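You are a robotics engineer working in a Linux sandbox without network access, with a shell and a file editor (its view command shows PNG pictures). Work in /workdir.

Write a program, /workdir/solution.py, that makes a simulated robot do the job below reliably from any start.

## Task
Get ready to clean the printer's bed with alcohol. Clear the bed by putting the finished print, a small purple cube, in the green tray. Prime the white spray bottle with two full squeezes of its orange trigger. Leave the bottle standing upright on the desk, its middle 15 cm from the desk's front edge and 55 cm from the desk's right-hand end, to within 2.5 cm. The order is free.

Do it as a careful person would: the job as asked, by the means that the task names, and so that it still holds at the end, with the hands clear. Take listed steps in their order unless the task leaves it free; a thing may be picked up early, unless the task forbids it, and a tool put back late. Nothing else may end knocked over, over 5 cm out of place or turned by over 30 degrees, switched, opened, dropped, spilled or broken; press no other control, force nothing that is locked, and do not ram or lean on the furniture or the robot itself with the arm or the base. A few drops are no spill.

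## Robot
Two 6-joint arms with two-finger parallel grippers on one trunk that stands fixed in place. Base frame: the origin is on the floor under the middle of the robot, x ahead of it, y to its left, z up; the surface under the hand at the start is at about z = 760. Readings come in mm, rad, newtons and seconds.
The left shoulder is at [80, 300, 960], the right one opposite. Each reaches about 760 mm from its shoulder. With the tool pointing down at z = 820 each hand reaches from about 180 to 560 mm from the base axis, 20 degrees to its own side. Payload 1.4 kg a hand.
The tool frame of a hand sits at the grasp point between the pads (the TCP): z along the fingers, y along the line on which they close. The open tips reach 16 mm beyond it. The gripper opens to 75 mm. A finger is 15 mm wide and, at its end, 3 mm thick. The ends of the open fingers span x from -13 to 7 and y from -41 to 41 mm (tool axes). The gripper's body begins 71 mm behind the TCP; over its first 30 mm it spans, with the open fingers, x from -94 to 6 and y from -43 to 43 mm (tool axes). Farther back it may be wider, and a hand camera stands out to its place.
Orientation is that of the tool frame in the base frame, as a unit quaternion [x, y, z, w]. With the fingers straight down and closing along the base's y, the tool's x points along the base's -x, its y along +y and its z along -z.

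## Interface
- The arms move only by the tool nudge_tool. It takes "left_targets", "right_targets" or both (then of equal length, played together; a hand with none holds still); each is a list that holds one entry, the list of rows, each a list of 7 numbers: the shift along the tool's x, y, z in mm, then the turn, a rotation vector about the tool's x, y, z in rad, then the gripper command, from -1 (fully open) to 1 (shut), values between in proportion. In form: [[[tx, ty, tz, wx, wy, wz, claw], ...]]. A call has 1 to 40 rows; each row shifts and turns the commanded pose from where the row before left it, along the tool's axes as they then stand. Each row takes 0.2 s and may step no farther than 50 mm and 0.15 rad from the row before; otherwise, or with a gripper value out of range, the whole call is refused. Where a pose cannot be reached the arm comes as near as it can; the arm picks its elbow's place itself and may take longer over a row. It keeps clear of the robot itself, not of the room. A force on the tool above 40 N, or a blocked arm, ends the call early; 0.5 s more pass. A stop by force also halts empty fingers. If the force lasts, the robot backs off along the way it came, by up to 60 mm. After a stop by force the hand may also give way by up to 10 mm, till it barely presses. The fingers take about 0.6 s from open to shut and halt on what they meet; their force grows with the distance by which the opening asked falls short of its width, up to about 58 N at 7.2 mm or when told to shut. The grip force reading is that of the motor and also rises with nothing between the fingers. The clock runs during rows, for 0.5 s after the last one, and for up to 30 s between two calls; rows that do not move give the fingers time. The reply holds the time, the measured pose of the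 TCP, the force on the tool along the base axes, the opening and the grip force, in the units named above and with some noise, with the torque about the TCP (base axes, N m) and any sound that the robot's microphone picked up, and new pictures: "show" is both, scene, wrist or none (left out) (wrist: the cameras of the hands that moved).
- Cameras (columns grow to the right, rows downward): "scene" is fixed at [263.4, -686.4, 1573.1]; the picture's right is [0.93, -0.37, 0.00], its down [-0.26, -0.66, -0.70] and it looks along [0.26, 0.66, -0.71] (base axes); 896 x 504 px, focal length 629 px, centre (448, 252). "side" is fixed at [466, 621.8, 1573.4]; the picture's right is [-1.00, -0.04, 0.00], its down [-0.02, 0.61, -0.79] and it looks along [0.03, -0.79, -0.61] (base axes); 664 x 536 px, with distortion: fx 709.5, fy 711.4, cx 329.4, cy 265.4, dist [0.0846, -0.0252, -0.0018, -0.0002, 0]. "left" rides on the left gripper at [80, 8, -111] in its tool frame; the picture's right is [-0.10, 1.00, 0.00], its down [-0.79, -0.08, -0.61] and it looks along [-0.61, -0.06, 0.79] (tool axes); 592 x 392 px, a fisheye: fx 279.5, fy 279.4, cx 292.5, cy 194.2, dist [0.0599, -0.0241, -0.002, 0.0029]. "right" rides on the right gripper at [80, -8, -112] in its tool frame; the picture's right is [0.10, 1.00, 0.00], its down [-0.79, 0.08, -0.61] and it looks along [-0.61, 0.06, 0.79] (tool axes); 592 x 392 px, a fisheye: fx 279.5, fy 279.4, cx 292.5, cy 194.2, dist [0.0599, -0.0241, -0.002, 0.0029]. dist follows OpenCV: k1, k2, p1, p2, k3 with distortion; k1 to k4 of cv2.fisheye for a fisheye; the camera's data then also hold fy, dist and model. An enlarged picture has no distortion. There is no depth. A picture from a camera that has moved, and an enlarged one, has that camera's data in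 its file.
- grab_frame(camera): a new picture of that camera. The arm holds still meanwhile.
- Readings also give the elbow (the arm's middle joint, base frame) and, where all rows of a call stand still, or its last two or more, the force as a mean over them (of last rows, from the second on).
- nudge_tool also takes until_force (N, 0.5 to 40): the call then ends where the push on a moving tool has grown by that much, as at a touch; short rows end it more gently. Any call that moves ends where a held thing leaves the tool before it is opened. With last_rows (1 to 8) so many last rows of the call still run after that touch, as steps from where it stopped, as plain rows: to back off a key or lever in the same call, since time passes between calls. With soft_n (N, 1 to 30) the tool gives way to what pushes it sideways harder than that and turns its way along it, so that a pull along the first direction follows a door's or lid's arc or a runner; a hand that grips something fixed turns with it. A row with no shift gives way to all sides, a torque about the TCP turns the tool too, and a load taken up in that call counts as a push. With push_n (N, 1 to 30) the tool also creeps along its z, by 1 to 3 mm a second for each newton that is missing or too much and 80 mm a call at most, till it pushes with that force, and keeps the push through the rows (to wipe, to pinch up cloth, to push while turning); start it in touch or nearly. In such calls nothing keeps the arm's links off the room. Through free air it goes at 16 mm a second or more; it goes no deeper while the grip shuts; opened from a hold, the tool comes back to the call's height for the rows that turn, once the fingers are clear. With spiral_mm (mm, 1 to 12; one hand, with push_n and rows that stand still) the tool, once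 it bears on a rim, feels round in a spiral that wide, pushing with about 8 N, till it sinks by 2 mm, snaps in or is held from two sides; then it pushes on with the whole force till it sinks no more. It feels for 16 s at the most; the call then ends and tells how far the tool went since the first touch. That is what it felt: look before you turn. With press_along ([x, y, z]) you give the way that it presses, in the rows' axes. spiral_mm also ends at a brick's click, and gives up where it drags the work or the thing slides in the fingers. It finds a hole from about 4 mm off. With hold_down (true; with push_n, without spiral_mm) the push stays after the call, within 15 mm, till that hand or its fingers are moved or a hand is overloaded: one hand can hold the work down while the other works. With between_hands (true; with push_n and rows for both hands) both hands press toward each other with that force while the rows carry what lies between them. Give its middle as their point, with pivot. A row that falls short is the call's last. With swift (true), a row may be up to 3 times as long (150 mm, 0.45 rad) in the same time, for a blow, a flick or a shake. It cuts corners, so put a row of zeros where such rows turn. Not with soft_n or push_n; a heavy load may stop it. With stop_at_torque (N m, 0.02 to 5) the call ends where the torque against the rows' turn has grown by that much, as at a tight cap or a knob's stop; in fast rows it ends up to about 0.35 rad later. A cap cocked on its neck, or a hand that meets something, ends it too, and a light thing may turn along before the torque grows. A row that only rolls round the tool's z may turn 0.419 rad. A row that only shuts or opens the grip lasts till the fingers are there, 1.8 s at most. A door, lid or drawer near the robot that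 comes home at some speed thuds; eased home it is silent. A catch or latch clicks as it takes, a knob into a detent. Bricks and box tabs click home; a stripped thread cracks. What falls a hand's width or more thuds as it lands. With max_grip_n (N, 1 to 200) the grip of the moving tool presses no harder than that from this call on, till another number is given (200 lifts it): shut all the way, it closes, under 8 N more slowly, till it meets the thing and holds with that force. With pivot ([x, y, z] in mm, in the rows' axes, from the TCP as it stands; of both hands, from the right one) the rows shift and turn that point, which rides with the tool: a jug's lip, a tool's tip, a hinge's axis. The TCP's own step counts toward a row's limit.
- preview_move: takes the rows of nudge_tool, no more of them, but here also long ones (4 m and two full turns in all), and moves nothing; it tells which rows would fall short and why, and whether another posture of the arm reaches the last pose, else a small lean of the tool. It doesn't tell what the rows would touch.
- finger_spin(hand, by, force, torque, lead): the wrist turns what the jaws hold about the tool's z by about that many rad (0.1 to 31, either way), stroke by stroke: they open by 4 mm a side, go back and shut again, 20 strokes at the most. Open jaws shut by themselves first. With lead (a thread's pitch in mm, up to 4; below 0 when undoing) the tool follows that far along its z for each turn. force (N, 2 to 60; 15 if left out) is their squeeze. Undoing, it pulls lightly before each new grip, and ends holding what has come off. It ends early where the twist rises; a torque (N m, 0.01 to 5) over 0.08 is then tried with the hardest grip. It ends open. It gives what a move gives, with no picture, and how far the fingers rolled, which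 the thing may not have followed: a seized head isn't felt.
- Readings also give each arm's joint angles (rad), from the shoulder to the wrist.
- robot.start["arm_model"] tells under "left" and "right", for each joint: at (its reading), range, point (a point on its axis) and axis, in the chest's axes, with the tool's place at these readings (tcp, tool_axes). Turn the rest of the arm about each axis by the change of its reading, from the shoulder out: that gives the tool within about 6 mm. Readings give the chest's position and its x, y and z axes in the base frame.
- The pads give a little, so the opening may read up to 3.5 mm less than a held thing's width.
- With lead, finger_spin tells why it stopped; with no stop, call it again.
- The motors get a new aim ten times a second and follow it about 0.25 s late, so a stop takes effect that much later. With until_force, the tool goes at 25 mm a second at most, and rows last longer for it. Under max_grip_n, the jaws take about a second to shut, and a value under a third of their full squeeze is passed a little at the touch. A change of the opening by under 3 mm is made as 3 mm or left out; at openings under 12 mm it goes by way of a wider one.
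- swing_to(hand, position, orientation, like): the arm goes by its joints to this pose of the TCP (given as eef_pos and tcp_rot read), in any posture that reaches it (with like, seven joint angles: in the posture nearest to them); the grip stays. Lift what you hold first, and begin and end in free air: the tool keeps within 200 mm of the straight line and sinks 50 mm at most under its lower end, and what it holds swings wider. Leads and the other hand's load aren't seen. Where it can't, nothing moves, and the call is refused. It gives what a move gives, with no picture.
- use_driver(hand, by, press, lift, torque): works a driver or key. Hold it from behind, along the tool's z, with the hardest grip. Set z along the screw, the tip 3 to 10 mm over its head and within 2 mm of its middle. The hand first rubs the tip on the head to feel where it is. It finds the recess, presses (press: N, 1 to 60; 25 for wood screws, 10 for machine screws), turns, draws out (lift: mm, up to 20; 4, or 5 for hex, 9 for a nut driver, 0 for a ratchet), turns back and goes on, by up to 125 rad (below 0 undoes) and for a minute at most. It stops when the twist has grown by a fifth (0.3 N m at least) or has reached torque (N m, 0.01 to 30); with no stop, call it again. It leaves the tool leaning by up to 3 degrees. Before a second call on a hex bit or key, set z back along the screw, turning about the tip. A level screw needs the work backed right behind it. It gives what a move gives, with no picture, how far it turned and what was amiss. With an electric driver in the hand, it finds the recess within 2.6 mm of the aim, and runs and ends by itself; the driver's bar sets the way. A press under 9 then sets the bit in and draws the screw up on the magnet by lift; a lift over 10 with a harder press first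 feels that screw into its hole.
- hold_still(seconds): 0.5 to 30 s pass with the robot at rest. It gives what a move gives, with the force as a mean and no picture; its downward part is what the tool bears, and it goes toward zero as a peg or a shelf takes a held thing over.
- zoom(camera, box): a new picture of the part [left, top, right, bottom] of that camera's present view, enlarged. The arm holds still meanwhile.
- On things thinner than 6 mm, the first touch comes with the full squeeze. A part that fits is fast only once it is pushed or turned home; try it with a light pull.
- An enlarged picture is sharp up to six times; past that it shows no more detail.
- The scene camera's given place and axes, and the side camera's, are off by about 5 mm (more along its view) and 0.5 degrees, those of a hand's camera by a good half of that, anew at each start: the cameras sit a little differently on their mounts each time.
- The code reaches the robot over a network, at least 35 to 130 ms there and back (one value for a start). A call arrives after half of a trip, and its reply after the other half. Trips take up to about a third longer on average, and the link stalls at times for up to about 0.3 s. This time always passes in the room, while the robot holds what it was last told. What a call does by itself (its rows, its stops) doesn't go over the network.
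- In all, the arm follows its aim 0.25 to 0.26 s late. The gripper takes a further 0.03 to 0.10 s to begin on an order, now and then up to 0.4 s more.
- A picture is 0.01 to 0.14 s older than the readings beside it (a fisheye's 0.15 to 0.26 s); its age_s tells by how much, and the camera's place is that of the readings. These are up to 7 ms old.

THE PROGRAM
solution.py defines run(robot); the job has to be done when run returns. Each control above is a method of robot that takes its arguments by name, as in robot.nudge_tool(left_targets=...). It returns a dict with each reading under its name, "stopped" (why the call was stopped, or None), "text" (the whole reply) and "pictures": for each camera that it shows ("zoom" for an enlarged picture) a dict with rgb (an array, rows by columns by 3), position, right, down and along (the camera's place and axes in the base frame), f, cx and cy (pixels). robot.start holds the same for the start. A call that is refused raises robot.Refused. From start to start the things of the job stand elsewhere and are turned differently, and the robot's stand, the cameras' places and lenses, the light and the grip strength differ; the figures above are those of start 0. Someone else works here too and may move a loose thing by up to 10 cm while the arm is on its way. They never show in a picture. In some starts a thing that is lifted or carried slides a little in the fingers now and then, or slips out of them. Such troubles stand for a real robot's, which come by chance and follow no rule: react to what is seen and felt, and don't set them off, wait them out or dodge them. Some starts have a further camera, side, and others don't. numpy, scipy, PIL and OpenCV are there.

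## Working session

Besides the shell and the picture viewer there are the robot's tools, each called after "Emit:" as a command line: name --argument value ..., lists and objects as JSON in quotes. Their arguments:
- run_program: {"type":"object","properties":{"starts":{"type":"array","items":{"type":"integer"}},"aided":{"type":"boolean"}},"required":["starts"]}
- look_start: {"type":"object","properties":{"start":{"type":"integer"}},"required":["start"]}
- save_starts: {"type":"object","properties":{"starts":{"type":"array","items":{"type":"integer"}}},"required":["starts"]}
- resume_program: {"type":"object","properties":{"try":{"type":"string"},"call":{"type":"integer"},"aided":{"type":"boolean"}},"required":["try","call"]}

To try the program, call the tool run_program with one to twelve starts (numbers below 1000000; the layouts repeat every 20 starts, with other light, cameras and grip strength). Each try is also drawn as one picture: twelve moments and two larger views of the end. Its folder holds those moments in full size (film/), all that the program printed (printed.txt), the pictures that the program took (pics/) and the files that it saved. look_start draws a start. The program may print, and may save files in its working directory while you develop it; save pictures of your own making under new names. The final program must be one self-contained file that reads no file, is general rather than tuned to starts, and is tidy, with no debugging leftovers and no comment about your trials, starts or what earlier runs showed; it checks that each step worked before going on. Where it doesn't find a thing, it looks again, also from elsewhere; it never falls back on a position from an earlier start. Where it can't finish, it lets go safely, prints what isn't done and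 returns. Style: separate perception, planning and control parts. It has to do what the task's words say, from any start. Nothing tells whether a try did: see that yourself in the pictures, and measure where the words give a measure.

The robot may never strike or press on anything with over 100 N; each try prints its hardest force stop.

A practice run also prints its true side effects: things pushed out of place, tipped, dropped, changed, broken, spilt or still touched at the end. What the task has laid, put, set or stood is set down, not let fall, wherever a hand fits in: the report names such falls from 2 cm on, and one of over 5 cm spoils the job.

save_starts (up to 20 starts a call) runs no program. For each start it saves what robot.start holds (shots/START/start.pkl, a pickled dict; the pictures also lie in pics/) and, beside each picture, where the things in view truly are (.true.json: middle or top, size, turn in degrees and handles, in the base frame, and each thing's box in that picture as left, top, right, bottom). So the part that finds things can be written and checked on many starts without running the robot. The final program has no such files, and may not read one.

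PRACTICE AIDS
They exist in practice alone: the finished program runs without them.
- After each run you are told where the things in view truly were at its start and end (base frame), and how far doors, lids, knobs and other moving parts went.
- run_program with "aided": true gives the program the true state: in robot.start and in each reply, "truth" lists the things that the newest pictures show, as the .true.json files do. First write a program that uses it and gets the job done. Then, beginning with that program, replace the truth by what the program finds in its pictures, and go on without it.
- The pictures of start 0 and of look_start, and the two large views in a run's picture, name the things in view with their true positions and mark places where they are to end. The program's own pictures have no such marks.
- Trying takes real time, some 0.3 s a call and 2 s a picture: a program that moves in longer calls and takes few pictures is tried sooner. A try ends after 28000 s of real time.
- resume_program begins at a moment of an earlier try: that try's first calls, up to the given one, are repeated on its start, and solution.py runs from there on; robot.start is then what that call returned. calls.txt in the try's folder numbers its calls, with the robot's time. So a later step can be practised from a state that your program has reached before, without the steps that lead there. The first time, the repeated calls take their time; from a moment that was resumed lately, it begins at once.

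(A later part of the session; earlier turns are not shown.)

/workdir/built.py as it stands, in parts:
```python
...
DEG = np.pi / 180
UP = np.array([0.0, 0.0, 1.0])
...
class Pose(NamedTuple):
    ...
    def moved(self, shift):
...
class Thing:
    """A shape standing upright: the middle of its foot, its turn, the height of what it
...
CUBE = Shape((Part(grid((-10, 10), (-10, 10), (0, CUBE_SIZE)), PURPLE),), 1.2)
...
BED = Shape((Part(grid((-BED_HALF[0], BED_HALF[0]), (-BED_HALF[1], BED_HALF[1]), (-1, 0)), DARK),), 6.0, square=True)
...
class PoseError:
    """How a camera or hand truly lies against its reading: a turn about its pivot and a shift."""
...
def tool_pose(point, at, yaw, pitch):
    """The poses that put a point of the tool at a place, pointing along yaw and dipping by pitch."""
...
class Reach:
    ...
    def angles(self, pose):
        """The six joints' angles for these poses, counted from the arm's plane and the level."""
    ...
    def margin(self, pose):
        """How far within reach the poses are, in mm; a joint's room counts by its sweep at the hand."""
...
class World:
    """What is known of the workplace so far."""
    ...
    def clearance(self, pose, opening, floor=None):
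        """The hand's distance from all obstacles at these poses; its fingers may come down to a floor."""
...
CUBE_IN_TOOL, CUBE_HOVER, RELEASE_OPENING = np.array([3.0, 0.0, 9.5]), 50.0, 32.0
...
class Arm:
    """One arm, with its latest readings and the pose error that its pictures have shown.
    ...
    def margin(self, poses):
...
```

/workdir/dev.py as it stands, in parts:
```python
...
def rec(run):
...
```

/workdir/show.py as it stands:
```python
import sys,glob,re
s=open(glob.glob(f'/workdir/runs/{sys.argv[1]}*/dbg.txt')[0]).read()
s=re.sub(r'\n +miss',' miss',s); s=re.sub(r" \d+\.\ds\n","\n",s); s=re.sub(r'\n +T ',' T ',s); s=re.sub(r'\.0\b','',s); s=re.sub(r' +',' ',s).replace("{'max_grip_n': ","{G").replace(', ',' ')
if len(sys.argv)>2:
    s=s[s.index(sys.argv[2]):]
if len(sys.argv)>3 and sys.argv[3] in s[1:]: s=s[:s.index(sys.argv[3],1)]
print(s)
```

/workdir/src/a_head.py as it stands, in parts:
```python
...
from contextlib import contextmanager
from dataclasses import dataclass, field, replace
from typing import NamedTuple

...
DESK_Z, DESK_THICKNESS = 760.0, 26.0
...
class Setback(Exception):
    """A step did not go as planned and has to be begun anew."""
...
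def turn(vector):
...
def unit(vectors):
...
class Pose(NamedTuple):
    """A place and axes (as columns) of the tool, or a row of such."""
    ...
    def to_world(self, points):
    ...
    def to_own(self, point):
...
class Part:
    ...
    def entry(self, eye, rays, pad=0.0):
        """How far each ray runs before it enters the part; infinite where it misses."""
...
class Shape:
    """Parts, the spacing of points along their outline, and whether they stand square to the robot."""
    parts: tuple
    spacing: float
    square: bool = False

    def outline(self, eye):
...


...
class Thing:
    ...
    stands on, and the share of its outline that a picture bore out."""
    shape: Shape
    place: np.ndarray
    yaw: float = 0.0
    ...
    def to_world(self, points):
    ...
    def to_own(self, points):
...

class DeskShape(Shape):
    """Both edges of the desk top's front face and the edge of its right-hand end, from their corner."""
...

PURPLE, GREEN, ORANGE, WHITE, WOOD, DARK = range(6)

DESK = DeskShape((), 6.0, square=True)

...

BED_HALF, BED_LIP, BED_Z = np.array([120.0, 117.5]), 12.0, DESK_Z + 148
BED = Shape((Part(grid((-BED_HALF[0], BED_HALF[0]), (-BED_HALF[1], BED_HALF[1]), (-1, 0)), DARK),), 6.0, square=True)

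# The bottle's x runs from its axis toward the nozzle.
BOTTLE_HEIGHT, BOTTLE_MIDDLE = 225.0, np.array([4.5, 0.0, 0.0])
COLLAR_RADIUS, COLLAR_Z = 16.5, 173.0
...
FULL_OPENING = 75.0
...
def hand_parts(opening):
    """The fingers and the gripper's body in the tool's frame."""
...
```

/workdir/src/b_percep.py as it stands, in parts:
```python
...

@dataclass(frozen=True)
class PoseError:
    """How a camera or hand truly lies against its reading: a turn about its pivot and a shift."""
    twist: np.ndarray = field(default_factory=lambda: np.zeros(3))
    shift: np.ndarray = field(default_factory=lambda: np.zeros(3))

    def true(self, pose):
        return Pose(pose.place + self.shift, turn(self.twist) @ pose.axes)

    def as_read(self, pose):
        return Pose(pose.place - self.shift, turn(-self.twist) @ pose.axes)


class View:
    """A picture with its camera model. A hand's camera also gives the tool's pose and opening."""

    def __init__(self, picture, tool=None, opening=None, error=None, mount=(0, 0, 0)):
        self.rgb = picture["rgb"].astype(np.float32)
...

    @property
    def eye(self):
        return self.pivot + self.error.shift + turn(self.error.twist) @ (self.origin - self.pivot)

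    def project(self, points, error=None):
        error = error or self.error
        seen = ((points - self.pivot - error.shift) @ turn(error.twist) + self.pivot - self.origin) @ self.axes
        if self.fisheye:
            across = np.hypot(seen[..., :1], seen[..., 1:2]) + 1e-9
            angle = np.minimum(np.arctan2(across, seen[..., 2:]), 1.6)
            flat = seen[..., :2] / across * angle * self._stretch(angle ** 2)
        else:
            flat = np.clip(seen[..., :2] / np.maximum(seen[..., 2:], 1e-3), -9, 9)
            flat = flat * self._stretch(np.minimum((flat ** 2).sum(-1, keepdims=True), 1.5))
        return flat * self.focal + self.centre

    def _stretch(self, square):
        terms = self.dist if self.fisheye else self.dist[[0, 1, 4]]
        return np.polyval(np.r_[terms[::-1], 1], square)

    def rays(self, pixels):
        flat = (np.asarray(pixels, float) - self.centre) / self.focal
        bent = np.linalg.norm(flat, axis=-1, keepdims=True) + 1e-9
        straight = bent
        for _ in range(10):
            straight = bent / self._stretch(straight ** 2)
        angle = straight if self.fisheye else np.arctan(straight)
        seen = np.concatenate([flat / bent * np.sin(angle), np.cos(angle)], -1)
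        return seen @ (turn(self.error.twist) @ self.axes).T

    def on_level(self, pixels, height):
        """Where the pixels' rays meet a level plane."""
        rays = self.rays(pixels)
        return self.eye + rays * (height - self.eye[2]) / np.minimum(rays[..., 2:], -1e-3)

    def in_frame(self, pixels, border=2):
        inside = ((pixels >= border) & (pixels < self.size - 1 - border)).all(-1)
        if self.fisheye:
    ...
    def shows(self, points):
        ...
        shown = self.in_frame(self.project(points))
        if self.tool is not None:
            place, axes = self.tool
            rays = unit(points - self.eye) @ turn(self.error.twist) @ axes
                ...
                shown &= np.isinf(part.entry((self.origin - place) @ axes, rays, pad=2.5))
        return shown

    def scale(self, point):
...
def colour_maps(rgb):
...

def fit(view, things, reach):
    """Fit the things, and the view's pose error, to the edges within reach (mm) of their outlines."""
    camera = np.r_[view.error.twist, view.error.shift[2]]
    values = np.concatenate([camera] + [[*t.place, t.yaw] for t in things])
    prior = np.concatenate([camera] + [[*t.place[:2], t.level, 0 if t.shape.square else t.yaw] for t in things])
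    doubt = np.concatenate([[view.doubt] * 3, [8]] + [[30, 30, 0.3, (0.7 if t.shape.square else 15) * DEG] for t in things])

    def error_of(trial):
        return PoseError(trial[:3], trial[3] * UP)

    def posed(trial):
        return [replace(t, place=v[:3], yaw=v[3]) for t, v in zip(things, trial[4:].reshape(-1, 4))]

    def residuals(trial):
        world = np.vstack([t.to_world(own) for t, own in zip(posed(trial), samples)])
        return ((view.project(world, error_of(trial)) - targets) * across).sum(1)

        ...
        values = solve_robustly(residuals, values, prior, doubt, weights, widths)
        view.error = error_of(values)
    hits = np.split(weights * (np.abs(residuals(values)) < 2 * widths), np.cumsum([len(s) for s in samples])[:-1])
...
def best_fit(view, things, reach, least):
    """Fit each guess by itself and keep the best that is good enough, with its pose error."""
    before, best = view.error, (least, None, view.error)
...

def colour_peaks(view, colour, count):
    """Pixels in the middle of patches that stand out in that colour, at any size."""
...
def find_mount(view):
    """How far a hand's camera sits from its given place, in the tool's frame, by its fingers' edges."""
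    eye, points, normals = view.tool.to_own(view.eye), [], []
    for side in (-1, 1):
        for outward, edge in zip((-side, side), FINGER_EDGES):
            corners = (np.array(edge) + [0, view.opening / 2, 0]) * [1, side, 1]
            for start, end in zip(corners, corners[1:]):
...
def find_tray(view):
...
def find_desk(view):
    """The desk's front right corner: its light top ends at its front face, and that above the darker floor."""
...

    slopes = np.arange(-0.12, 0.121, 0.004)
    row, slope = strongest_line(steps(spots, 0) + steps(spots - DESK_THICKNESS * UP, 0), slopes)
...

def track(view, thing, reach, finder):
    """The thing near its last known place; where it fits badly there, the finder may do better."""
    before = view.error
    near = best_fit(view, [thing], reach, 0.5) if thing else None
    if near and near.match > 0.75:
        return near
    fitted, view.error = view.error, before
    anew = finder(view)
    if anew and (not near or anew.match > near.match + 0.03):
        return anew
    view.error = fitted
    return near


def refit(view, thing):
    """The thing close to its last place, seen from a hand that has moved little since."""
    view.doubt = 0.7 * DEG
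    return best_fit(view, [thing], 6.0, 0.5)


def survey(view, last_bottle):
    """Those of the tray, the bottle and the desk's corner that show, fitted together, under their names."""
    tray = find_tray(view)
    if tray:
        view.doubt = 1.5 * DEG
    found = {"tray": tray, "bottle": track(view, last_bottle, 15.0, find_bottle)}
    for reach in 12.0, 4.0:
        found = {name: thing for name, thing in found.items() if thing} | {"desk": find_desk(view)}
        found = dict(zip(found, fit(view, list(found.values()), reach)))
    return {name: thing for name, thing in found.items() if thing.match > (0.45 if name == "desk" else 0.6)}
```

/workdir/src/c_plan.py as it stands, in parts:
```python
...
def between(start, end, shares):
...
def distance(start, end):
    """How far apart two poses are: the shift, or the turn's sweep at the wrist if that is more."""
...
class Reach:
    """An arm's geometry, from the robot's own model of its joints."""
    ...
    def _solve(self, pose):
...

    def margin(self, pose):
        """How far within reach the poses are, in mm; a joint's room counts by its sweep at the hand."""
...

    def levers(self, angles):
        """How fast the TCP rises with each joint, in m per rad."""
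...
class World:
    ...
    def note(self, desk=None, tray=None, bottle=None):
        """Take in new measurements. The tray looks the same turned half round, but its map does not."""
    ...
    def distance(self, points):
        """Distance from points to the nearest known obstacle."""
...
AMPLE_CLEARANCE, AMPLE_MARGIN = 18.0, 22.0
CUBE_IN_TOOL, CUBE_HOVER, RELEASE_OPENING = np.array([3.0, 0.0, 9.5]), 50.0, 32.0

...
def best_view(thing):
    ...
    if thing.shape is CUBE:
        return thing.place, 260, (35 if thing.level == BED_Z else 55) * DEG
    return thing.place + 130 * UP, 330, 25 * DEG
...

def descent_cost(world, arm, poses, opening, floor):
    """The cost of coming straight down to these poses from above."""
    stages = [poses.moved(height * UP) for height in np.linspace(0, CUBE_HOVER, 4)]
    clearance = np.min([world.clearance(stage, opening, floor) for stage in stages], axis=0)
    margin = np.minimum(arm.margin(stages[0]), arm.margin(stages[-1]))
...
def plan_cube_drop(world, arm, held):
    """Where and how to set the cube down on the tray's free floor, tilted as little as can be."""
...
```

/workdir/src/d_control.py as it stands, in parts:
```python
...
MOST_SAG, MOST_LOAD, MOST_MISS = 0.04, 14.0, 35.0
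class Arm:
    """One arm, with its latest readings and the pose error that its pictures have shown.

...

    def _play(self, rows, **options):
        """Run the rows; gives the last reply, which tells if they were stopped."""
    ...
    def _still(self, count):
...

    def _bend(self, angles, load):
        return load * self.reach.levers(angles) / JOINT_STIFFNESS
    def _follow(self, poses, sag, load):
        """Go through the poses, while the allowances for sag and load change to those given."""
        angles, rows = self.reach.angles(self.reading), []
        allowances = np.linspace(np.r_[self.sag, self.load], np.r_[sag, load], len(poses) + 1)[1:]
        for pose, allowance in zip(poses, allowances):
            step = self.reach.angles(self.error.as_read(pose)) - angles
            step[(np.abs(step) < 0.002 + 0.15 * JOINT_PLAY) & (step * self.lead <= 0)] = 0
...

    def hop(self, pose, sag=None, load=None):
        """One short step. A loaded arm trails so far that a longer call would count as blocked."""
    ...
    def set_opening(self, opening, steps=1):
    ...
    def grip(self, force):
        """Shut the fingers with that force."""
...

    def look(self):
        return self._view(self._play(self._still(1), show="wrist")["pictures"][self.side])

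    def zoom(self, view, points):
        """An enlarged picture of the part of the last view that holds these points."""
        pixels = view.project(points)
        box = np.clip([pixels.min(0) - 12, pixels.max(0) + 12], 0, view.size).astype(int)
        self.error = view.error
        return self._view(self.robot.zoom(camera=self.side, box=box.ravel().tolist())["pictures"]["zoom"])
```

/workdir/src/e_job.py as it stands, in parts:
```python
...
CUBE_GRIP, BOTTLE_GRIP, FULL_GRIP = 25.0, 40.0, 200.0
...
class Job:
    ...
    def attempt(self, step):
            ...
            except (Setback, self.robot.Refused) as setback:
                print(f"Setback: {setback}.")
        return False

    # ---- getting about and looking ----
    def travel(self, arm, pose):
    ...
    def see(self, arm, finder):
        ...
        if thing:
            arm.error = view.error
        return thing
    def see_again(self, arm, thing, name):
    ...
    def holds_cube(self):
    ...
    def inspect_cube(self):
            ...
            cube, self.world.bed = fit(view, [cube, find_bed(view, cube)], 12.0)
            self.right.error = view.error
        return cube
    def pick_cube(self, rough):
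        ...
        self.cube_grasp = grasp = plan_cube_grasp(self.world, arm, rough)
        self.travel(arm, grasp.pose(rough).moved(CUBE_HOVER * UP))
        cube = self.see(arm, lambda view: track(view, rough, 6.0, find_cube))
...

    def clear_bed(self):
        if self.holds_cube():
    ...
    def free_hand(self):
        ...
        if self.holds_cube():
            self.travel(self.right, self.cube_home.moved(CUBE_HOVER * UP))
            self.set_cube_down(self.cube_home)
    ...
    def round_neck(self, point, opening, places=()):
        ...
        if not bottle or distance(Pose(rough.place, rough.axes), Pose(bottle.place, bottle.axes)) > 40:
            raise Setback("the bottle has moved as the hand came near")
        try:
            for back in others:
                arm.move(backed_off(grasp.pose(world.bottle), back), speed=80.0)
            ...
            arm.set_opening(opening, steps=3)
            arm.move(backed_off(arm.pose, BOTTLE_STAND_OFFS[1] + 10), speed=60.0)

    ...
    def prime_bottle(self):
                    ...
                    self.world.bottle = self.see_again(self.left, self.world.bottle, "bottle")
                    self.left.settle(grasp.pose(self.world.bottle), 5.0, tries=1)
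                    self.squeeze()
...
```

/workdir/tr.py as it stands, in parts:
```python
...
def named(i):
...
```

View /workdir/pics/o.png

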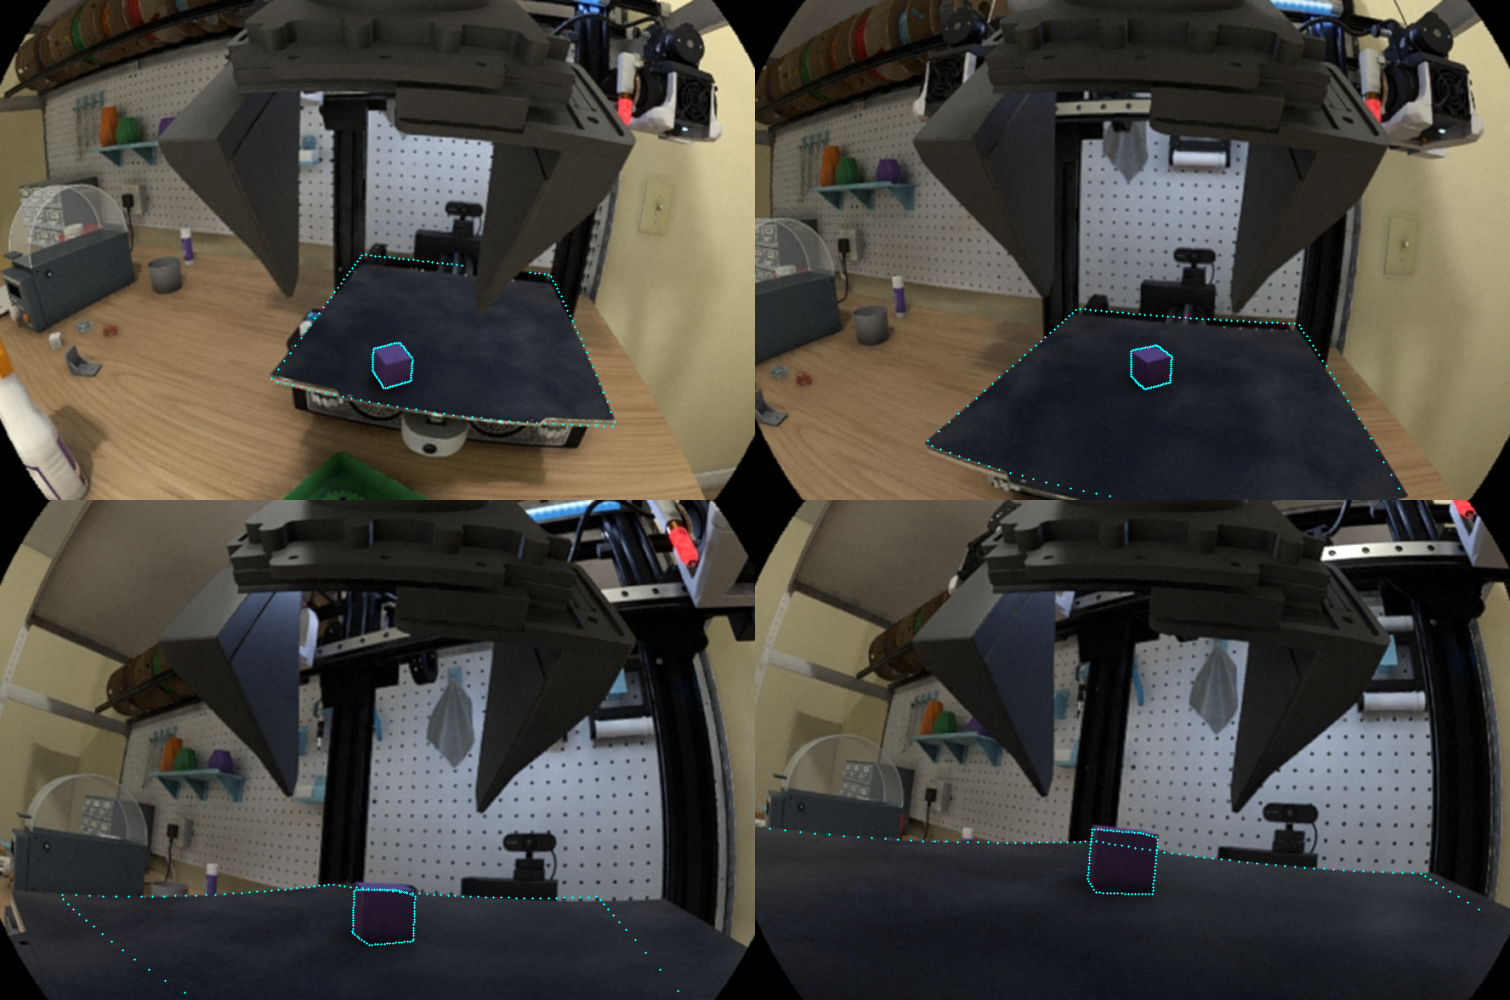

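```bash
cd /workdir && python - <<'EOF'
from dev import *
import tr
R=rec('013_start8')
for n in list(range(18,25))+list(range(96,104))+list(range(138,142)):
    r=R[n]
    if 'right_eef_pos' in r: print(n,r['t'],r['right_eef_pos'],r['right_joint angles'],np.round(r['right_wrist_force']))
class Rb: start=tr.start(7)
arm=Arm(Rb,'right'); arm.error=PoseError(np.array([1.6,-2,-2.9])*DEG,6*UP)
W=World(bed=Thing(BED,np.array([738,-252,908.]),0,908.))
c=Thing(CUBE,np.array([711,-235,908.]),39*DEG,908.)
for p in range(20,60,5):
    po=tool_pose(CUBE_IN_TOOL,c.place+10*UP,26*DEG,p*DEG)
    print(p,[ '%.0f'%W.clearance(po.moved(h*UP),75,908) for h in (0,17,33,50)],'%.0f %.0f'%(arm.margin(po),arm.margin(po.moved(50*UP))),(arm.reach.angles(po)/DEG).round())
print(arm.reach.links,arm.reach.wrist,arm.reach.limits/DEG,arm.reach.base,arm.reach.shoulder)
EOF
```

```text
18 28.6 [355.3, -184.7, 1010.9] [0.398, -0.056, 0.0, 1.773, 0.993, 1.639, 0.07] [4. 2. 2.]
19 33.6 [724.9, -71.7, 1009.6] [0.346, 0.949, 0.0, 0.826, 0.098, 1.635, 0.012] [-13.  -5.  -1.]
20 34.4 [721.1, -73.6, 989.2] [0.344, 0.955, 0.0, 0.859, 0.101, 1.635, 0.012] [-14.  -5.  -3.]
21 35.3 [722.0, -73.0, 992.8] [0.344, 0.955, 0.0, 0.85, 0.101, 1.635, 0.012] [-14.  -4.  -3.]
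22 37.7 [598.8, -120.2, 1015.2] [0.332, 0.606, 0.0, 1.075, 0.632, 1.618, 0.047] [9. 5. 3.]
23 38.5 [598.8, -120.1, 1014.9] [0.333, 0.606, 0.0, 1.075, 0.632, 1.618, 0.047] [6. 2. 1.]
24 39.5 [598.8, -120.2, 1014.9] [0.332, 0.606, 0.0, 1.075, 0.632, 1.618, 0.047] [6. 2. 2.]
96 123.8 [600.4, -138.2, 1018.3] [0.307, 0.478, 0.0, 1.339, 0.372, 1.635, 0.04] [10.  4.  3.]
97 124.7 [602.1, -137.9, 1025.3] [0.307, 0.471, 0.0, 1.333, 0.365, 1.637, 0.04] [8. 3. 3.]
98 127.0 [672.2, -100.2, 996.2] [0.3, 0.841, 0.0, 0.855, 0.456, 1.492, -0.065] [-15.  -4.  -4.]
99 127.8 [669.8, -100.9, 990.6] [0.3, 0.845, 0.0, 0.857, 0.468, 1.492, -0.065] [-12.  -3.  -3.]
100 129.2 [693.1, -91.3, 1006.8] [0.307, 0.995, 0.0, 0.553, 0.574, 1.503, -0.075] [-14.  -5.  -3.]
101 130.5 [692.4, -93.2, 1005.8] [0.305, 0.956, 0.0, 0.635, 0.52, 1.504, -0.082] [-12.  -4.  -8.]
102 131.5 [685.8, -94.7, 977.4] [0.305, 0.974, 0.0, 0.667, 0.541, 1.504, -0.08] [11.  3.  4.]
103 132.5 [685.0, -95.7, 971.8] [0.304, 0.979, 0.0, 0.672, 0.543, 1.504, -0.08] [14.  4.  2.]
138 174.5 [600.6, -138.4, 1009.3] [0.307, 0.485, 0.0, 1.356, 0.356, 1.639, 0.031] [8. 3. 2.]
139 177.0 [671.8, -100.1, 1002.4] [0.314, 0.852, 0.0, 0.806, 0.499, 1.564, -0.012] [-6. -1. -1.]
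140 177.8 [667.3, -100.8, 984.6] [0.316, 0.866, 0.0, 0.822, 0.517, 1.562, -0.014] [-13.  -4.  -4.]
141 179.1 [668.8, -100.5, 988.8] [0.316, 0.866, 0.0, 0.812, 0.517, 1.562, -0.014] [-11.  -4.  -3.]
20 ['15', '18', '20', '20'] 69 56 [ -0. -43.  64.   1.  24.  -9.]
25 ['18', '18', '19', '12'] 54 39 [  0. -42.  57.  12.  23. -11.]
30 ['18', '18', '12', '3'] 36 21 [  1. -39.  49.  23.  22. -13.]
35 ['18', '18', '6', '-5'] 18 1 [  1. -35.  38.  35.  20. -15.]
40 ['18', '16', '3', '-13'] -1 -19 [  2. -28.  21.  50.  18. -16.]
45 ['18', '7', '1', '-14'] -21 -39 [  3. -19.   0.  66.  16. -17.]
50 ['12', '0', '-9', '-12'] -41 -59 [  3. -19.   0.  72.  14. -18.]
55 ['-4', '-4', '-18', '-19'] -62 -80 [  4. -20.   0.  77.  13. -19.]
[263.94794941 252.32641558  73.91020601] [-4.40097990e+01  1.49598550e-02 -1.66396675e+02] [[-148.00597911  172.99419857]
 [-178.01506539   27.98503436]
 [ -11.74467093  161.25535165]
 [ -74.24274011  101.75728949]
 [ -87.13479335   88.86523625]
 [-118.00000339  118.00016651]] [  60.1 -300.1  919.2] [20.00025 40.9    ]
```

```bash
cd /workdir && python - <<'EOF'
import tr,numpy as np
o=[]
for i in range(20):
    T=tr.named(i); d=np.array(T['desk']['centre']); c=np.array(T['cube']['centre']); bed=d+[-35,-594,528]
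    o.append((c[0]-bed[0]+120,c[1]-bed[1],c[0],c[1],np.hypot(c[0]-60,c[1]+300),T['cube']['yaw']%90,i))
for r in sorted(o): print('depth %.0f ybed %.0f  x %.0f y %.0f r %.0f yaw %.0f  #%d'%r)
EOF
python show.py 013_start7 "== inspect_cube" "== prime" | sed 's/ sag ([^)]*)//' | cut -c1-180 | sed -n '49,85p'
```

```text
depth 20 ybed 15  x 711 y -234 r 654 yaw 35  #9
depth 20 ybed 19  x 661 y -180 r 613 yaw 6  #0
depth 23 ybed 67  x 664 y -132 r 627 yaw 17  #12
depth 24 ybed 92  x 665 y -107 r 635 yaw 37  #2
depth 26 ybed 57  x 667 y -142 r 627 yaw 30  #13
depth 29 ybed 55  x 620 y -144 r 581 yaw 28  #19
depth 30 ybed 36  x 621 y -213 r 568 yaw 36  #7
depth 34 ybed 56  x 725 y -143 r 683 yaw 14  #4
depth 36 ybed 106  x 677 y -93 r 651 yaw 50  #6
depth 37 ybed 96  x 628 y -103 r 601 yaw 87  #16
depth 39 ybed 30  x 630 y -169 r 585 yaw 28  #11
depth 40 ybed 78  x 681 y -171 r 634 yaw 3  #17
depth 47 ybed 38  x 738 y -161 r 692 yaw 16  #15
depth 47 ybed 98  x 638 y -101 r 611 yaw 21  #10
depth 49 ybed 95  x 690 y -104 r 660 yaw 26  #8
depth 50 ybed 40  x 691 y -209 r 638 yaw 6  #1
depth 52 ybed 27  x 693 y -172 r 646 yaw 63  #5
depth 61 ybed 81  x 702 y -68 r 683 yaw 89  #3
depth 72 ybed 42  x 713 y -107 r 681 yaw 61  #14
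depth 94 ybed 59  x 735 y -140 r 694 yaw 36  #18
 [32] plan_path (628 -231 998) (395 -231 1000) c9 m31
 33 59.7 r n19 d(-218 79 169) -> (394.9 -231.6 990.8) y15 p83 F(6 1 3) w74.4 g0.1 miss (0.2 -0.2 -1.5) 
 [34] find_tray tray(518 -208 760) y158 m1.00 err(-2 -3 0) y0 E(-0.5 -2.6 -2.9)1
 [35] shows_cube_in False
== inspect_cube
== search
 [36] find_cube None E(-0.5 -2.7 -2.9)-0
 [37] find_cube cube(710 -250 908) y45 m1.00 err(9 -21 -0) y-3 E(-0.2 -0.2 -0)2
 [37] plan_path (609 -258 994) c63 m33
 38 65.4 r n12 d(206 -44 64) -> (609.3 -260 992.1) y7 p49 F(5 1 2) w74.4 g0.1 miss (0.1 -1.9 -2.2) 
 [39] find_cube cube(709 -232 908) y49 m0.99 err(8 -3 -0) y1 E(0.5 -3.1 -2.4)6
 [39] fit cube(700 -229 908) y47 m0.93 err(-1 -0 -0) y-1 | bed(714 -249 908) y-0 m0.57 err(3 -0 0) y-0 E(1.8 -0.5 -1.3)7
== pick_cube
 [39] plan_cube_grasp (0 0 10) y-18 p22
 [39] plan_path (622 -227 974) (692 -227 974) c12 m45
 40 69.8 r n10 d(97 21 -13) -> (690.2 -223.8 967) y-16 p23 F(-8 -2 -0) w74.4 g0 miss (-2.3 3.2 -0) 
 [41] track cube(716 -233 908) y42 m0.92 err(15 -4 -0) y-6 E(1.3 -5.9 -1)9
 42 72 r n4 d(16 -9 -30) -> (709.2 -230.6 940.3) y-17 p27 F(-10 -3 -0) w74.4 g0.1 miss (0.1 -0.1 -0.6) 
 [43] again cube(709 -234 908) y50 m0.97 err(8 -5 0) y2 E(1.4 -5.7 -1)8
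 44 74.2 r n4 d(-8 -1 -14) -> (703 -231.9 915.4) y-17 p28 F(7 2 -0) w74.4 g0.1 miss (1.7 0.2 -1.1) 
 45 78.2 r n3 d(0 0 0) -> (702.9 -231.9 915.2) y-17 p27 F(3 0 0) w19.6 g21.6 {G25} T cube [702 -229 918] 161 tilt 0
 46 79.8 r n5 d(-0 0 55) -> (699.7 -232.8 962.2) y-17 p28 F(-0 0 -3) w19.6 g22.5 T cube [699 -230 964] 161 tilt 1 miss (-1.6 -0.7 -4.3) 
== put_cube
 [46] plan_cube_drop (-24 -3 14) y-34 p47
 [46] plan_path (549 -222 962) (537 -211 833) c11 m39
 47 86.5 r n17 d(-171 77 -83) -> (537.7 -209.7 828.9) y-32 p50 F(-5 -1 1) w19.2 g21.4 T cube [538 -208 829] 145 tilt 22 miss (0.2 1.4 3.8) 
 [48] track tray(522 -209 760) y159 m0.89 err(2 -4 0) y1 E(0.5 -3.7 -1)6
 49 88.5 r n3 d(3 -3 -20) -> (543.3 -212.4 812) y-33 p50 F(0 -0 1) w19.2 g21.9 T cube [543 -211 812] 145 tilt 22 miss (1 -0.3 -0.1) 
 [50] again tray(522 -209 760) y159 m0.93 err(2 -4 -0) y1 E(0.5 -3.6 -1)6
== set_cube_down
 51 90.7 r n3 d(-2 1 -23) -> (541.1 -210.4 788.7) y-33 p50 F(5 1 0) w19.2 g21.6 T cube [541 -212 789] 145 tilt 21 miss (-0.6 1.7 0.1) 
 52 91.9 r n3 d(0 -1 -12) -> (540.9 -211.8 776.6) y-32 p49 F(2 0 2) w19.2 g21.7 T cube [541 -213 777] 145 tilt 21 miss (-0.8 0.3 -0) 
 53 92.9 r n2 d(0 0 0) -> (540.4 -212.2 775.8) y-32 p50 F(-2 -1 1) w32.6 g0 {G200} T cube [540 -211 774] 145 tilt 0
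 54 94.5 r n5 d(7 4 64) -> (542.9 -211.7 824.6) y-32 p50 F(-0 -0 -4) w32.6 g0 miss (1.2 0.4 -2) 
== clear_bed
 55 95.8 r n2 d(0 0 0) -> (544.2 -211.1 828.5) y-32 p50 F(1 -0 -2) w74.7 g0.1 {G200} 
== inspect_tray
```

```bash
cd /workdir && rm -rf src_old2 && cp -r src src_old2 && cp dev.py dev_old2.py
python - <<'EOF'
import re
def sub(s,a,b,n=1):
    assert s.count(a)>=1,a
    if n==1: assert s.count(a)==1,(a,s.count(a))
    return s.replace(a,b)
def cut(s,a,b,new):
    i=s.index(a); j=s.index(b,i); return s[:i]+new+s[j:]
# ---------- head
p='src/a_head.py'; s=open(p).read()
s=sub(s,'from dataclasses import dataclass, field, replace\nfrom typing import NamedTuple','from dataclasses import dataclass, replace\nfrom typing import Callable, NamedTuple')
s=sub(s,'''    """Parts, the spacing of points along their outline, and whether they stand square to the robot."""
    parts: tuple
    spacing: float
    square: bool = False
''','''    """Parts, and the spacing of points along their outline."""
    parts: tuple
    spacing: float
''')
s=cut(s,'class DeskShape','PURPLE, GREEN','')
s=sub(s,'''@dataclass(frozen=True)
class Thing:''','''@dataclass(frozen=True)
class Edges:
    """Straight edges of furniture that stands square to the robot: start, end and count of points.

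    Seen from above, the colour lies to the right of each edge.
    """
    colour: int
    lines: tuple

    def outline(self, eye):
        points = np.vstack([np.linspace(*line) for line in self.lines])
        ways = np.vstack([[np.subtract(end, start)] * count for start, end, count in self.lines])
        return points, unit(np.cross(ways, points - eye)), np.full(len(points), self.colour), np.ones(len(points))


@dataclass(frozen=True)
class Thing:''')
s=sub(s,'    shape: Shape\n','    shape: Shape | Edges\n')
s=sub(s,'DESK = DeskShape((), 6.0, square=True)','''# From the desk's front right corner: both edges of its top's front face, and its right-hand end.
DESK = Edges(WOOD, (((0, 20, 0), (0, 740, 0), 60), ((0, 20, -DESK_THICKNESS), (0, 740, -DESK_THICKNESS), 60),
                    ((330, 0, 0), (10, 0, 0), 54)))''')
s=cut(s,'BED_HALF, BED_LIP','# The bottle\'s x runs','''BED_HALF, BED_LIP, BED_Z = np.array([120.0, 117.5]), 12.0, DESK_Z + 148
BED_CORNERS = np.array([(0.3, -1, 0), (-1, -1, 0), (-1, 1, 0), (0.3, 1, 0)]) * [*BED_HALF, 0]
BED = Edges(DARK, tuple(zip(BED_CORNERS, BED_CORNERS[1:], (26, 40, 26))))

''')
open(p,'w').write(s)
# ---------- percep
p='src/b_percep.py'; s=open(p).read()
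s=cut(s,'@dataclass(frozen=True)\nclass PoseError','    def _stretch','''# How far a camera may lie turned from where it is thought to be, and by how many doubts at the most.
FIXED_DOUBT, FIRST_DOUBT, LATER_DOUBT, MOST_DOUBTS = 0.5 * DEG, 4.5 * DEG, 1.2 * DEG, 4.5
SHIFT_DOUBT = 5.0


class Carrier(NamedTuple):
    """What a camera rides on: its pose as read, its true pose as a function of six offsets,
    the offsets that turn and shift it along each axis, and, for a hand, its opening."""
    reading: Pose
    true_pose: Callable
    modes: np.ndarray
    opening: float | None = None


def fixed_carrier(picture):
    place = np.array(picture["position"], float)
    return Carrier(Pose(place, np.eye(3)), lambda offsets: Pose(place + offsets[3:], turn(offsets[:3])), np.eye(6))


class View:
    """A picture with its camera model. Fitting things to it also corrects its carrier's offsets."""

    def __init__(self, picture, carrier=None, offsets=np.zeros(6), doubt=FIXED_DOUBT, mount=np.zeros(3)):
        self.rgb = picture["rgb"].astype(np.float32)
        self.size = np.array(self.rgb.shape[1::-1])
        self.focal = np.array([picture["f"], picture.get("fy", picture["f"])], float)
        self.centre = np.array([picture["cx"], picture["cy"]], float) - 0.5
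        self.fisheye = picture.get("model") == "fisheye"
        self.dist = np.array(picture.get("dist", np.zeros(5)), float)
        self.maps = colour_maps(self.rgb)
        self.carrier, self.doubt = carrier or fixed_carrier(picture), doubt
        reading = self.carrier.reading
        axes = Rotation.from_matrix(np.c_[picture["right"], picture["down"], picture["along"]]).as_matrix()
        self.camera = Pose(reading.to_own(np.array(picture["position"])) + mount, reading.axes.T @ axes)
        self.set_offsets(offsets)

    def set_offsets(self, offsets):
        self.offsets, self.pose = offsets, self.carrier.true_pose(offsets)
        self.eye = self.pose.to_world(self.camera.place)[0]

    @property
    def spread(self):
        """Likely changes of the offsets, as columns."""
        return self.carrier.modes * np.repeat([self.doubt, SHIFT_DOUBT], 3)

    def height_doubt(self, points):
        """How far off in height points may be that were placed by this view."""
        own = self.pose.to_own(points)
        moved = [self.carrier.true_pose(self.offsets + mode).to_world(own) for mode in self.spread.T]
        return np.linalg.norm((moved - points)[..., 2], axis=0)

    def project(self, points, pose=None):
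        seen = self.camera.to_own((pose or self.pose).to_own(points))
        if self.fisheye:
            across = np.hypot(seen[..., :1], seen[..., 1:2]) + 1e-9
            angle = np.minimum(np.arctan2(across, seen[..., 2:]), 1.6)
            flat = seen[..., :2] / across * angle * self._stretch(angle ** 2)
        else:
            flat = np.clip(seen[..., :2] / np.maximum(seen[..., 2:], 1e-3), -9, 9)
            flat = flat * self._stretch(np.minimum((flat ** 2).sum(-1, keepdims=True), 1.5))
        return flat * self.focal + self.centre

''')
s=sub(s,'return seen @ (turn(self.error.twist) @ self.axes).T','return seen @ (self.pose.axes @ self.camera.axes).T')
s=cut(s,'        if self.tool is not None:\n            place, axes','        return shown\n','''        if self.carrier.opening is not None:
            rays = unit(points - self.eye) @ self.pose.axes
            for part in hand_parts(self.carrier.opening):
                shown &= np.isinf(part.entry(self.camera.place, rays, pad=2.5))
''')
s=cut(s,'def fit(view','    def posed','''def fit(view, things, reach):
    """Fit the things, and the view's offsets, to the edges within reach (mm) of their outlines."""
    offsets, spread = view.offsets, view.spread
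    values, prior, doubt = np.zeros(6), np.zeros(6), np.ones(6)
    for thing in things:
        square = isinstance(thing.shape, Edges)
        values = np.r_[values, thing.place, thing.yaw]
        prior = np.r_[prior, thing.place[:2], thing.level, 0 if square else thing.yaw]
        doubt = np.r_[doubt, 60, 60, 0.3, (0.7 if square else 15) * DEG]

''')
s=sub(s,'trial[4:].reshape','trial[6:].reshape')
s=sub(s,'''        return ((view.project(world, error_of(trial)) - targets) * across).sum(1)''','''        pose = view.carrier.true_pose(offsets + spread @ trial[:6])
        return ((view.project(world, pose) - targets) * across).sum(1)''')
s=sub(s,'view.error = error_of(values)','view.set_offsets(offsets + spread @ values[:6])')
s=cut(s,'    """Fit each guess by itself','def colour_peaks','''    """Fit each guess by itself and keep the best that is good enough, with its offsets."""
    before, best = view.offsets, (least, None, view.offsets)
    for thing in things:
        view.set_offsets(before)
        fitted, = fit(view, [thing], reach)
        if fitted.match > best[0] and np.linalg.norm(np.linalg.solve(view.spread, view.offsets - before)) < MOST_DOUBTS:
            best = (fitted.match, fitted, view.offsets)
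    view.set_offsets(best[2])
    return best[1]


def spots_on_ray(view, pixel, height, ranges):
    """Those spots along a pixel's ray that may lie at that height, within the arms' reach."""
    spots = view.eye + ranges[:, None] * view.rays(pixel)
    near = np.abs(spots[:, 2] - height) < 10 + 3 * view.height_doubt(spots)
    return spots[near & (spots[:, 0] > 250) & (spots[:, 0] < 900) & (np.abs(spots[:, 1]) < 600)]


''')
s=sub(s,'eye, points, normals = view.tool.to_own(view.eye), [], []','eye, points, normals = view.camera.place, [], []')
s=sub(s,'view.opening / 2','view.carrier.opening / 2')
s=s.replace('view.tool.','view.pose.')
s=sub(s,'slopes = np.arange(-0.12, 0.121, 0.004)','slopes = np.arange(-0.24, 0.241, 0.004)')
s=s[:s.index('def track(')]+'''def track(view, thing, reach, finder):
    """The thing near its last known place; where it fits badly there, the finder may do better."""
    before = view.offsets
    near = best_fit(view, [thing], reach, 0.5) if thing else None
    if near and near.match > 0.75:
        return near
    fitted = view.offsets
    view.set_offsets(before)
    anew = finder(view)
    if anew and (not near or anew.match > near.match + 0.03):
        return anew
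    view.set_offsets(fitted)
    return near


def refit(view, thing):
    """The thing close to its last place, seen from a hand that has moved little since."""
    view.doubt = FIXED_DOUBT
    return best_fit(view, [thing], 6.0, 0.5)


def survey(view, last_bottle):
    """Those of the tray, the desk's corner and the bottle that show, fitted together, under their names."""
    def fitted(reach, **things):
        things = {name: thing for name, thing in things.items() if thing}
        return dict(zip(things, fit(view, list(things.values()), reach)))

    tray = fitted(12.0, tray=find_tray(view), desk=find_desk(view)).get("tray")
    view.doubt = LATER_DOUBT
    found = fitted(5.0, tray=tray, bottle=track(view, last_bottle, 15.0, find_bottle), desk=find_desk(view))
    return {name: thing for name, thing in found.items() if thing.match > (0.45 if name == "desk" else 0.6)}

'''
open(p,'w').write(s)
# ---------- plan
p='src/c_plan.py'; s=open(p).read()
s=cut(s,'    def margin(self, pose):','    def levers','''    def margin(self, pose, offsets):
        """How far within reach the poses are, in mm, truly and as the joints read with these offsets.

        A joint's room counts by its sweep at the hand.
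        """
        angles, spare = self._solve(pose)
        read = angles - offsets
        room = np.minimum(np.minimum(angles, read) - self.limits[:, 0], self.limits[:, 1] - np.maximum(angles, read))
        read_spare = self.links[:2].sum() * read[..., 2] * np.abs(read[..., 2]) / 8
        return np.minimum(np.minimum(spare, read_spare), 150 * room.min(-1))

    def modes(self, pose):
        """As columns, the joints' steps that turn the tool about each axis, and shift it along each."""
        steps = 1e-4 * np.eye(6)
        moved = Pose(pose.place + steps[:, 3:], Rotation.from_rotvec(steps[:, :3]).as_matrix() @ pose.axes)
        return (self.angles(moved) - self.angles(pose)).T / 1e-4

''')
s=sub(s,'''        return thing.place, 260, (35 if thing.level == BED_Z else 55) * DEG''','''        return (thing.place - [55, 0, 0], 240, 40 * DEG) if thing.level == BED_Z else (thing.place, 260, 55 * DEG)''')
s=cut(s,'def descent_cost','    clearance = np.min','''def hovering(pose, height=CUBE_HOVER):
    """The pose raised by that much, and drawn back the more the flatter the fingers point."""
    return pose.moved(height * (UP - 0.5 * pose.axes[..., 2] * [1, 1, 0]))


def descent_cost(world, arm, poses, opening, floor):
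    """The cost of coming down to these poses from a hover."""
    stages = [hovering(poses, height) for height in np.linspace(0, CUBE_HOVER, 4)]
''')
s=sub(s,'np.array([3.0, 0.0, 9.5]), 50.0, 32.0','np.array([3.0, 0.0, 9.5]), 48.0, 32.0')
open(p,'w').write(s)
# ---------- control
p='src/d_control.py'; s=open(p).read()
s=cut(s,'    """One arm, with','    def _play','''    """One arm, with its latest readings and the offsets of its joints that its pictures have shown.

    The offsets turn the hand far more than they shift it, at least where it stands at the start.
    The joints are soft, so their command has four parts: the angles wanted, a lead that takes up
    their play, the bend that a load (N) gives them, and the sag, which is what else the readings show.
    """

    def __init__(self, robot, side):
        self.robot, self.side = robot, side
        self.reach = Reach(robot.start["arm_model"][side], np.array(robot.start["chest position"]))
        self.offsets, self.doubt, self.mount, self.claw = np.zeros(6), FIRST_DOUBT, None, -1.0
        self._note(robot.start, anew=True)
        self.modes = self.reach.modes(self.reading)
        self._view(robot.start["pictures"][side])

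    def _note(self, reply, anew):
        turned = Rotation.from_quat(reply[f"{self.side}_tcp_rot"]).as_matrix()
        self.reading = Pose(np.array(reply[f"{self.side}_eef_pos"], float), turned)
        self.angles, self.opening = self.reach.angles(self.reading), reply[f"{self.side}_gripper_width"]
        if anew:
            self.command, self.lead, self.load = self.angles, np.zeros(6), 0.0

    def _view(self, picture):
        angles = self.angles
        carrier = Carrier(self.reading, lambda offsets: self.reach.pose(angles + offsets), self.modes, self.opening)
        if self.mount is None:
            self.mount = find_mount(View(picture, carrier))
        return View(picture, carrier, self.offsets, self.doubt, np.zeros(3) if self.mount is None else self.mount)

''')
s=sub(s,'angles, rows = self.reach.angles(self.reading), []','angles, rows = self.angles, []')
s=sub(s,'step = self.reach.angles(self.error.as_read(pose)) - angles','step = self.reach.angles(pose) - self.offsets - angles')
s=sub(s,'''    def _bend(''','''    def _wait(self, **options):
        """Hold still until the arm has stopped swinging; gives the last reply."""
        for _ in range(4):
            before = self.reading
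            reply = self._play(self._still(1), **options)
            if distance(before, self.reading) < 2.5:
                break
        return reply

    def _bend(''')
s=cut(s,'    @property\n    def pose','    def hop(','''    @property
    def pose(self):
        return self.reach.pose(self.angles + self.offsets)

    @property
    def sag(self):
        return (self.command - self.lead - self._bend(self.angles, self.load) - self.angles).clip(-MOST_SAG, MOST_SAG)

    def margin(self, poses):
        return self.reach.margin(poses, self.offsets)

    def miss(self, pose):
        return np.linalg.norm(self.pose.place - pose.place)

    def move(self, *points, speed=120.0, sag=None):
        """Go through the poses in straight lines, at that speed in mm a second.

        A touch falsifies the sag, so a move away from one is given the sag as it was in free air.
        """
        poses = []
        for start, end in zip((self.pose,) + points, points):
            count = 2 + int(distance(start, end) / min(0.2 * speed, 20))
            poses += map(Pose, *between(start, end, np.arange(1, count + 1) / count))
        self._follow(poses, self.sag if sag is None else sag, self.load)
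        if self.miss(points[-1]) > 5:
            self._wait()
        if self.miss(points[-1]) > MOST_MISS:
            raise Setback(f"the {self.side} hand did not get to its place")

    def settle(self, pose, tolerance):
        """Take out what the soft joints leave over of a move to this pose, as long as that gets on."""
        last = np.inf
        while tolerance < self.miss(pose) < 0.7 * last:
            last = self.miss(pose)
            self.move(pose, speed=80.0)

''')
s=s[:s.index('    def look(self)')]+'''    def look(self):
        return self._view(self._wait(show="wrist")["pictures"][self.side])

    def learn(self, view):
        """Take over the offsets from a view in which a thing was found."""
        self.offsets, self.doubt = view.offsets, LATER_DOUBT

    def zoom(self, view, points):
        """An enlarged picture of the part of the last view that holds these points."""
        pixels = view.project(points)
        box = np.clip([pixels.min(0) - 12, pixels.max(0) + 12], 0, view.size).astype(int)
        return self._view(self.robot.zoom(camera=self.side, box=box.ravel().tolist())["pictures"]["zoom"])


'''
open(p,'w').write(s)
# ---------- job
p='src/e_job.py'; s=open(p).read()
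s=s.replace('self.right.error = view.error','self.right.learn(view)').replace('arm.error = view.error','arm.learn(view)')
s=sub(s,'''                print(f"Setback: {setback}.")
''','''                print(f"Setback: {setback}.")
                self.left.doubt = self.right.doubt = FIRST_DOUBT
''')
s=cut(s,'        self.travel(arm, grasp.pose(rough).moved(CUBE_HOVER * UP))','    def clear_bed','''        self.travel(arm, hovering(grasp.pose(rough)))
        cube = self.see(arm, lambda view: track(view, rough, 6.0, find_cube))
        if not cube or np.linalg.norm(cube.place - rough.place) > 20:
            raise Setback("the cube has moved as the hand came near")
        sag = arm.sag
        try:
            arm.move(hovering(grasp.pose(cube), CUBE_HOVER / 2), speed=80.0)
            cube = self.see_again(arm, cube, "cube")
            arm.move(grasp.pose(cube), speed=50.0)
            arm.settle(grasp.pose(cube), 5.0)
            if arm.miss(grasp.pose(cube)) > 9:
                raise Setback("the hand does not get down to the cube")
            arm.grip(CUBE_GRIP)
            if not self.holds_cube():
                arm.set_opening(FULL_OPENING)
                raise Setback("the cube was missed")
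            self.cube_home = arm.pose
        finally:
            arm.move(hovering(grasp.pose(cube)), speed=80.0, sag=sag)

    def set_cube_down(self, pose):
        arm, sag = self.right, self.right.sag
        try:
            arm.move(hovering(pose, 12), speed=60.0)
            arm.move(pose, speed=40.0)
            arm.settle(pose, 8.0)
            arm.set_opening(RELEASE_OPENING)
        finally:
            arm.move(hovering(pose), speed=80.0, sag=sag)

    def put_cube(self):
        arm, world = self.right, self.world
        drop, rough = plan_cube_drop(world, arm, self.cube_grasp), world.tray
        self.travel(arm, hovering(drop.pose(rough)))
        if not self.holds_cube():
            raise Setback("the cube has slipped from the fingers")
        tray = self.see(arm, lambda view: track(view, rough, 20.0, find_tray))
        world.note(tray=tray)
        if not tray or distance(drop.pose(rough), drop.pose(world.tray)) > 25:
            raise Setback("the tray has moved as the hand came near")
        arm.move(hovering(drop.pose(world.tray), 0.7 * CUBE_HOVER), speed=60.0)
        world.tray = self.see_again(arm, world.tray, "tray")
        self.set_cube_down(drop.pose(world.tray))

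''')
s=sub(s,'self.cube_home.moved(CUBE_HOVER * UP)','hovering(self.cube_home)')
s=sub(s,'''            raise Setback("the bottle has moved as the hand came near")
        try:''','''            raise Setback("the bottle has moved as the hand came near")
        sag = arm.sag
        try:''')
s=sub(s,'BOTTLE_STAND_OFFS[1] + 10), speed=60.0)','BOTTLE_STAND_OFFS[1] + 10), speed=60.0, sag=sag)')
s=sub(s,', 5.0, tries=1)',', 5.0)')
open(p,'w').write(s)
EOF
grep -n "error\|most_twist" src/*.py; ./mk.sh
```

```text
1588 solution.py
```

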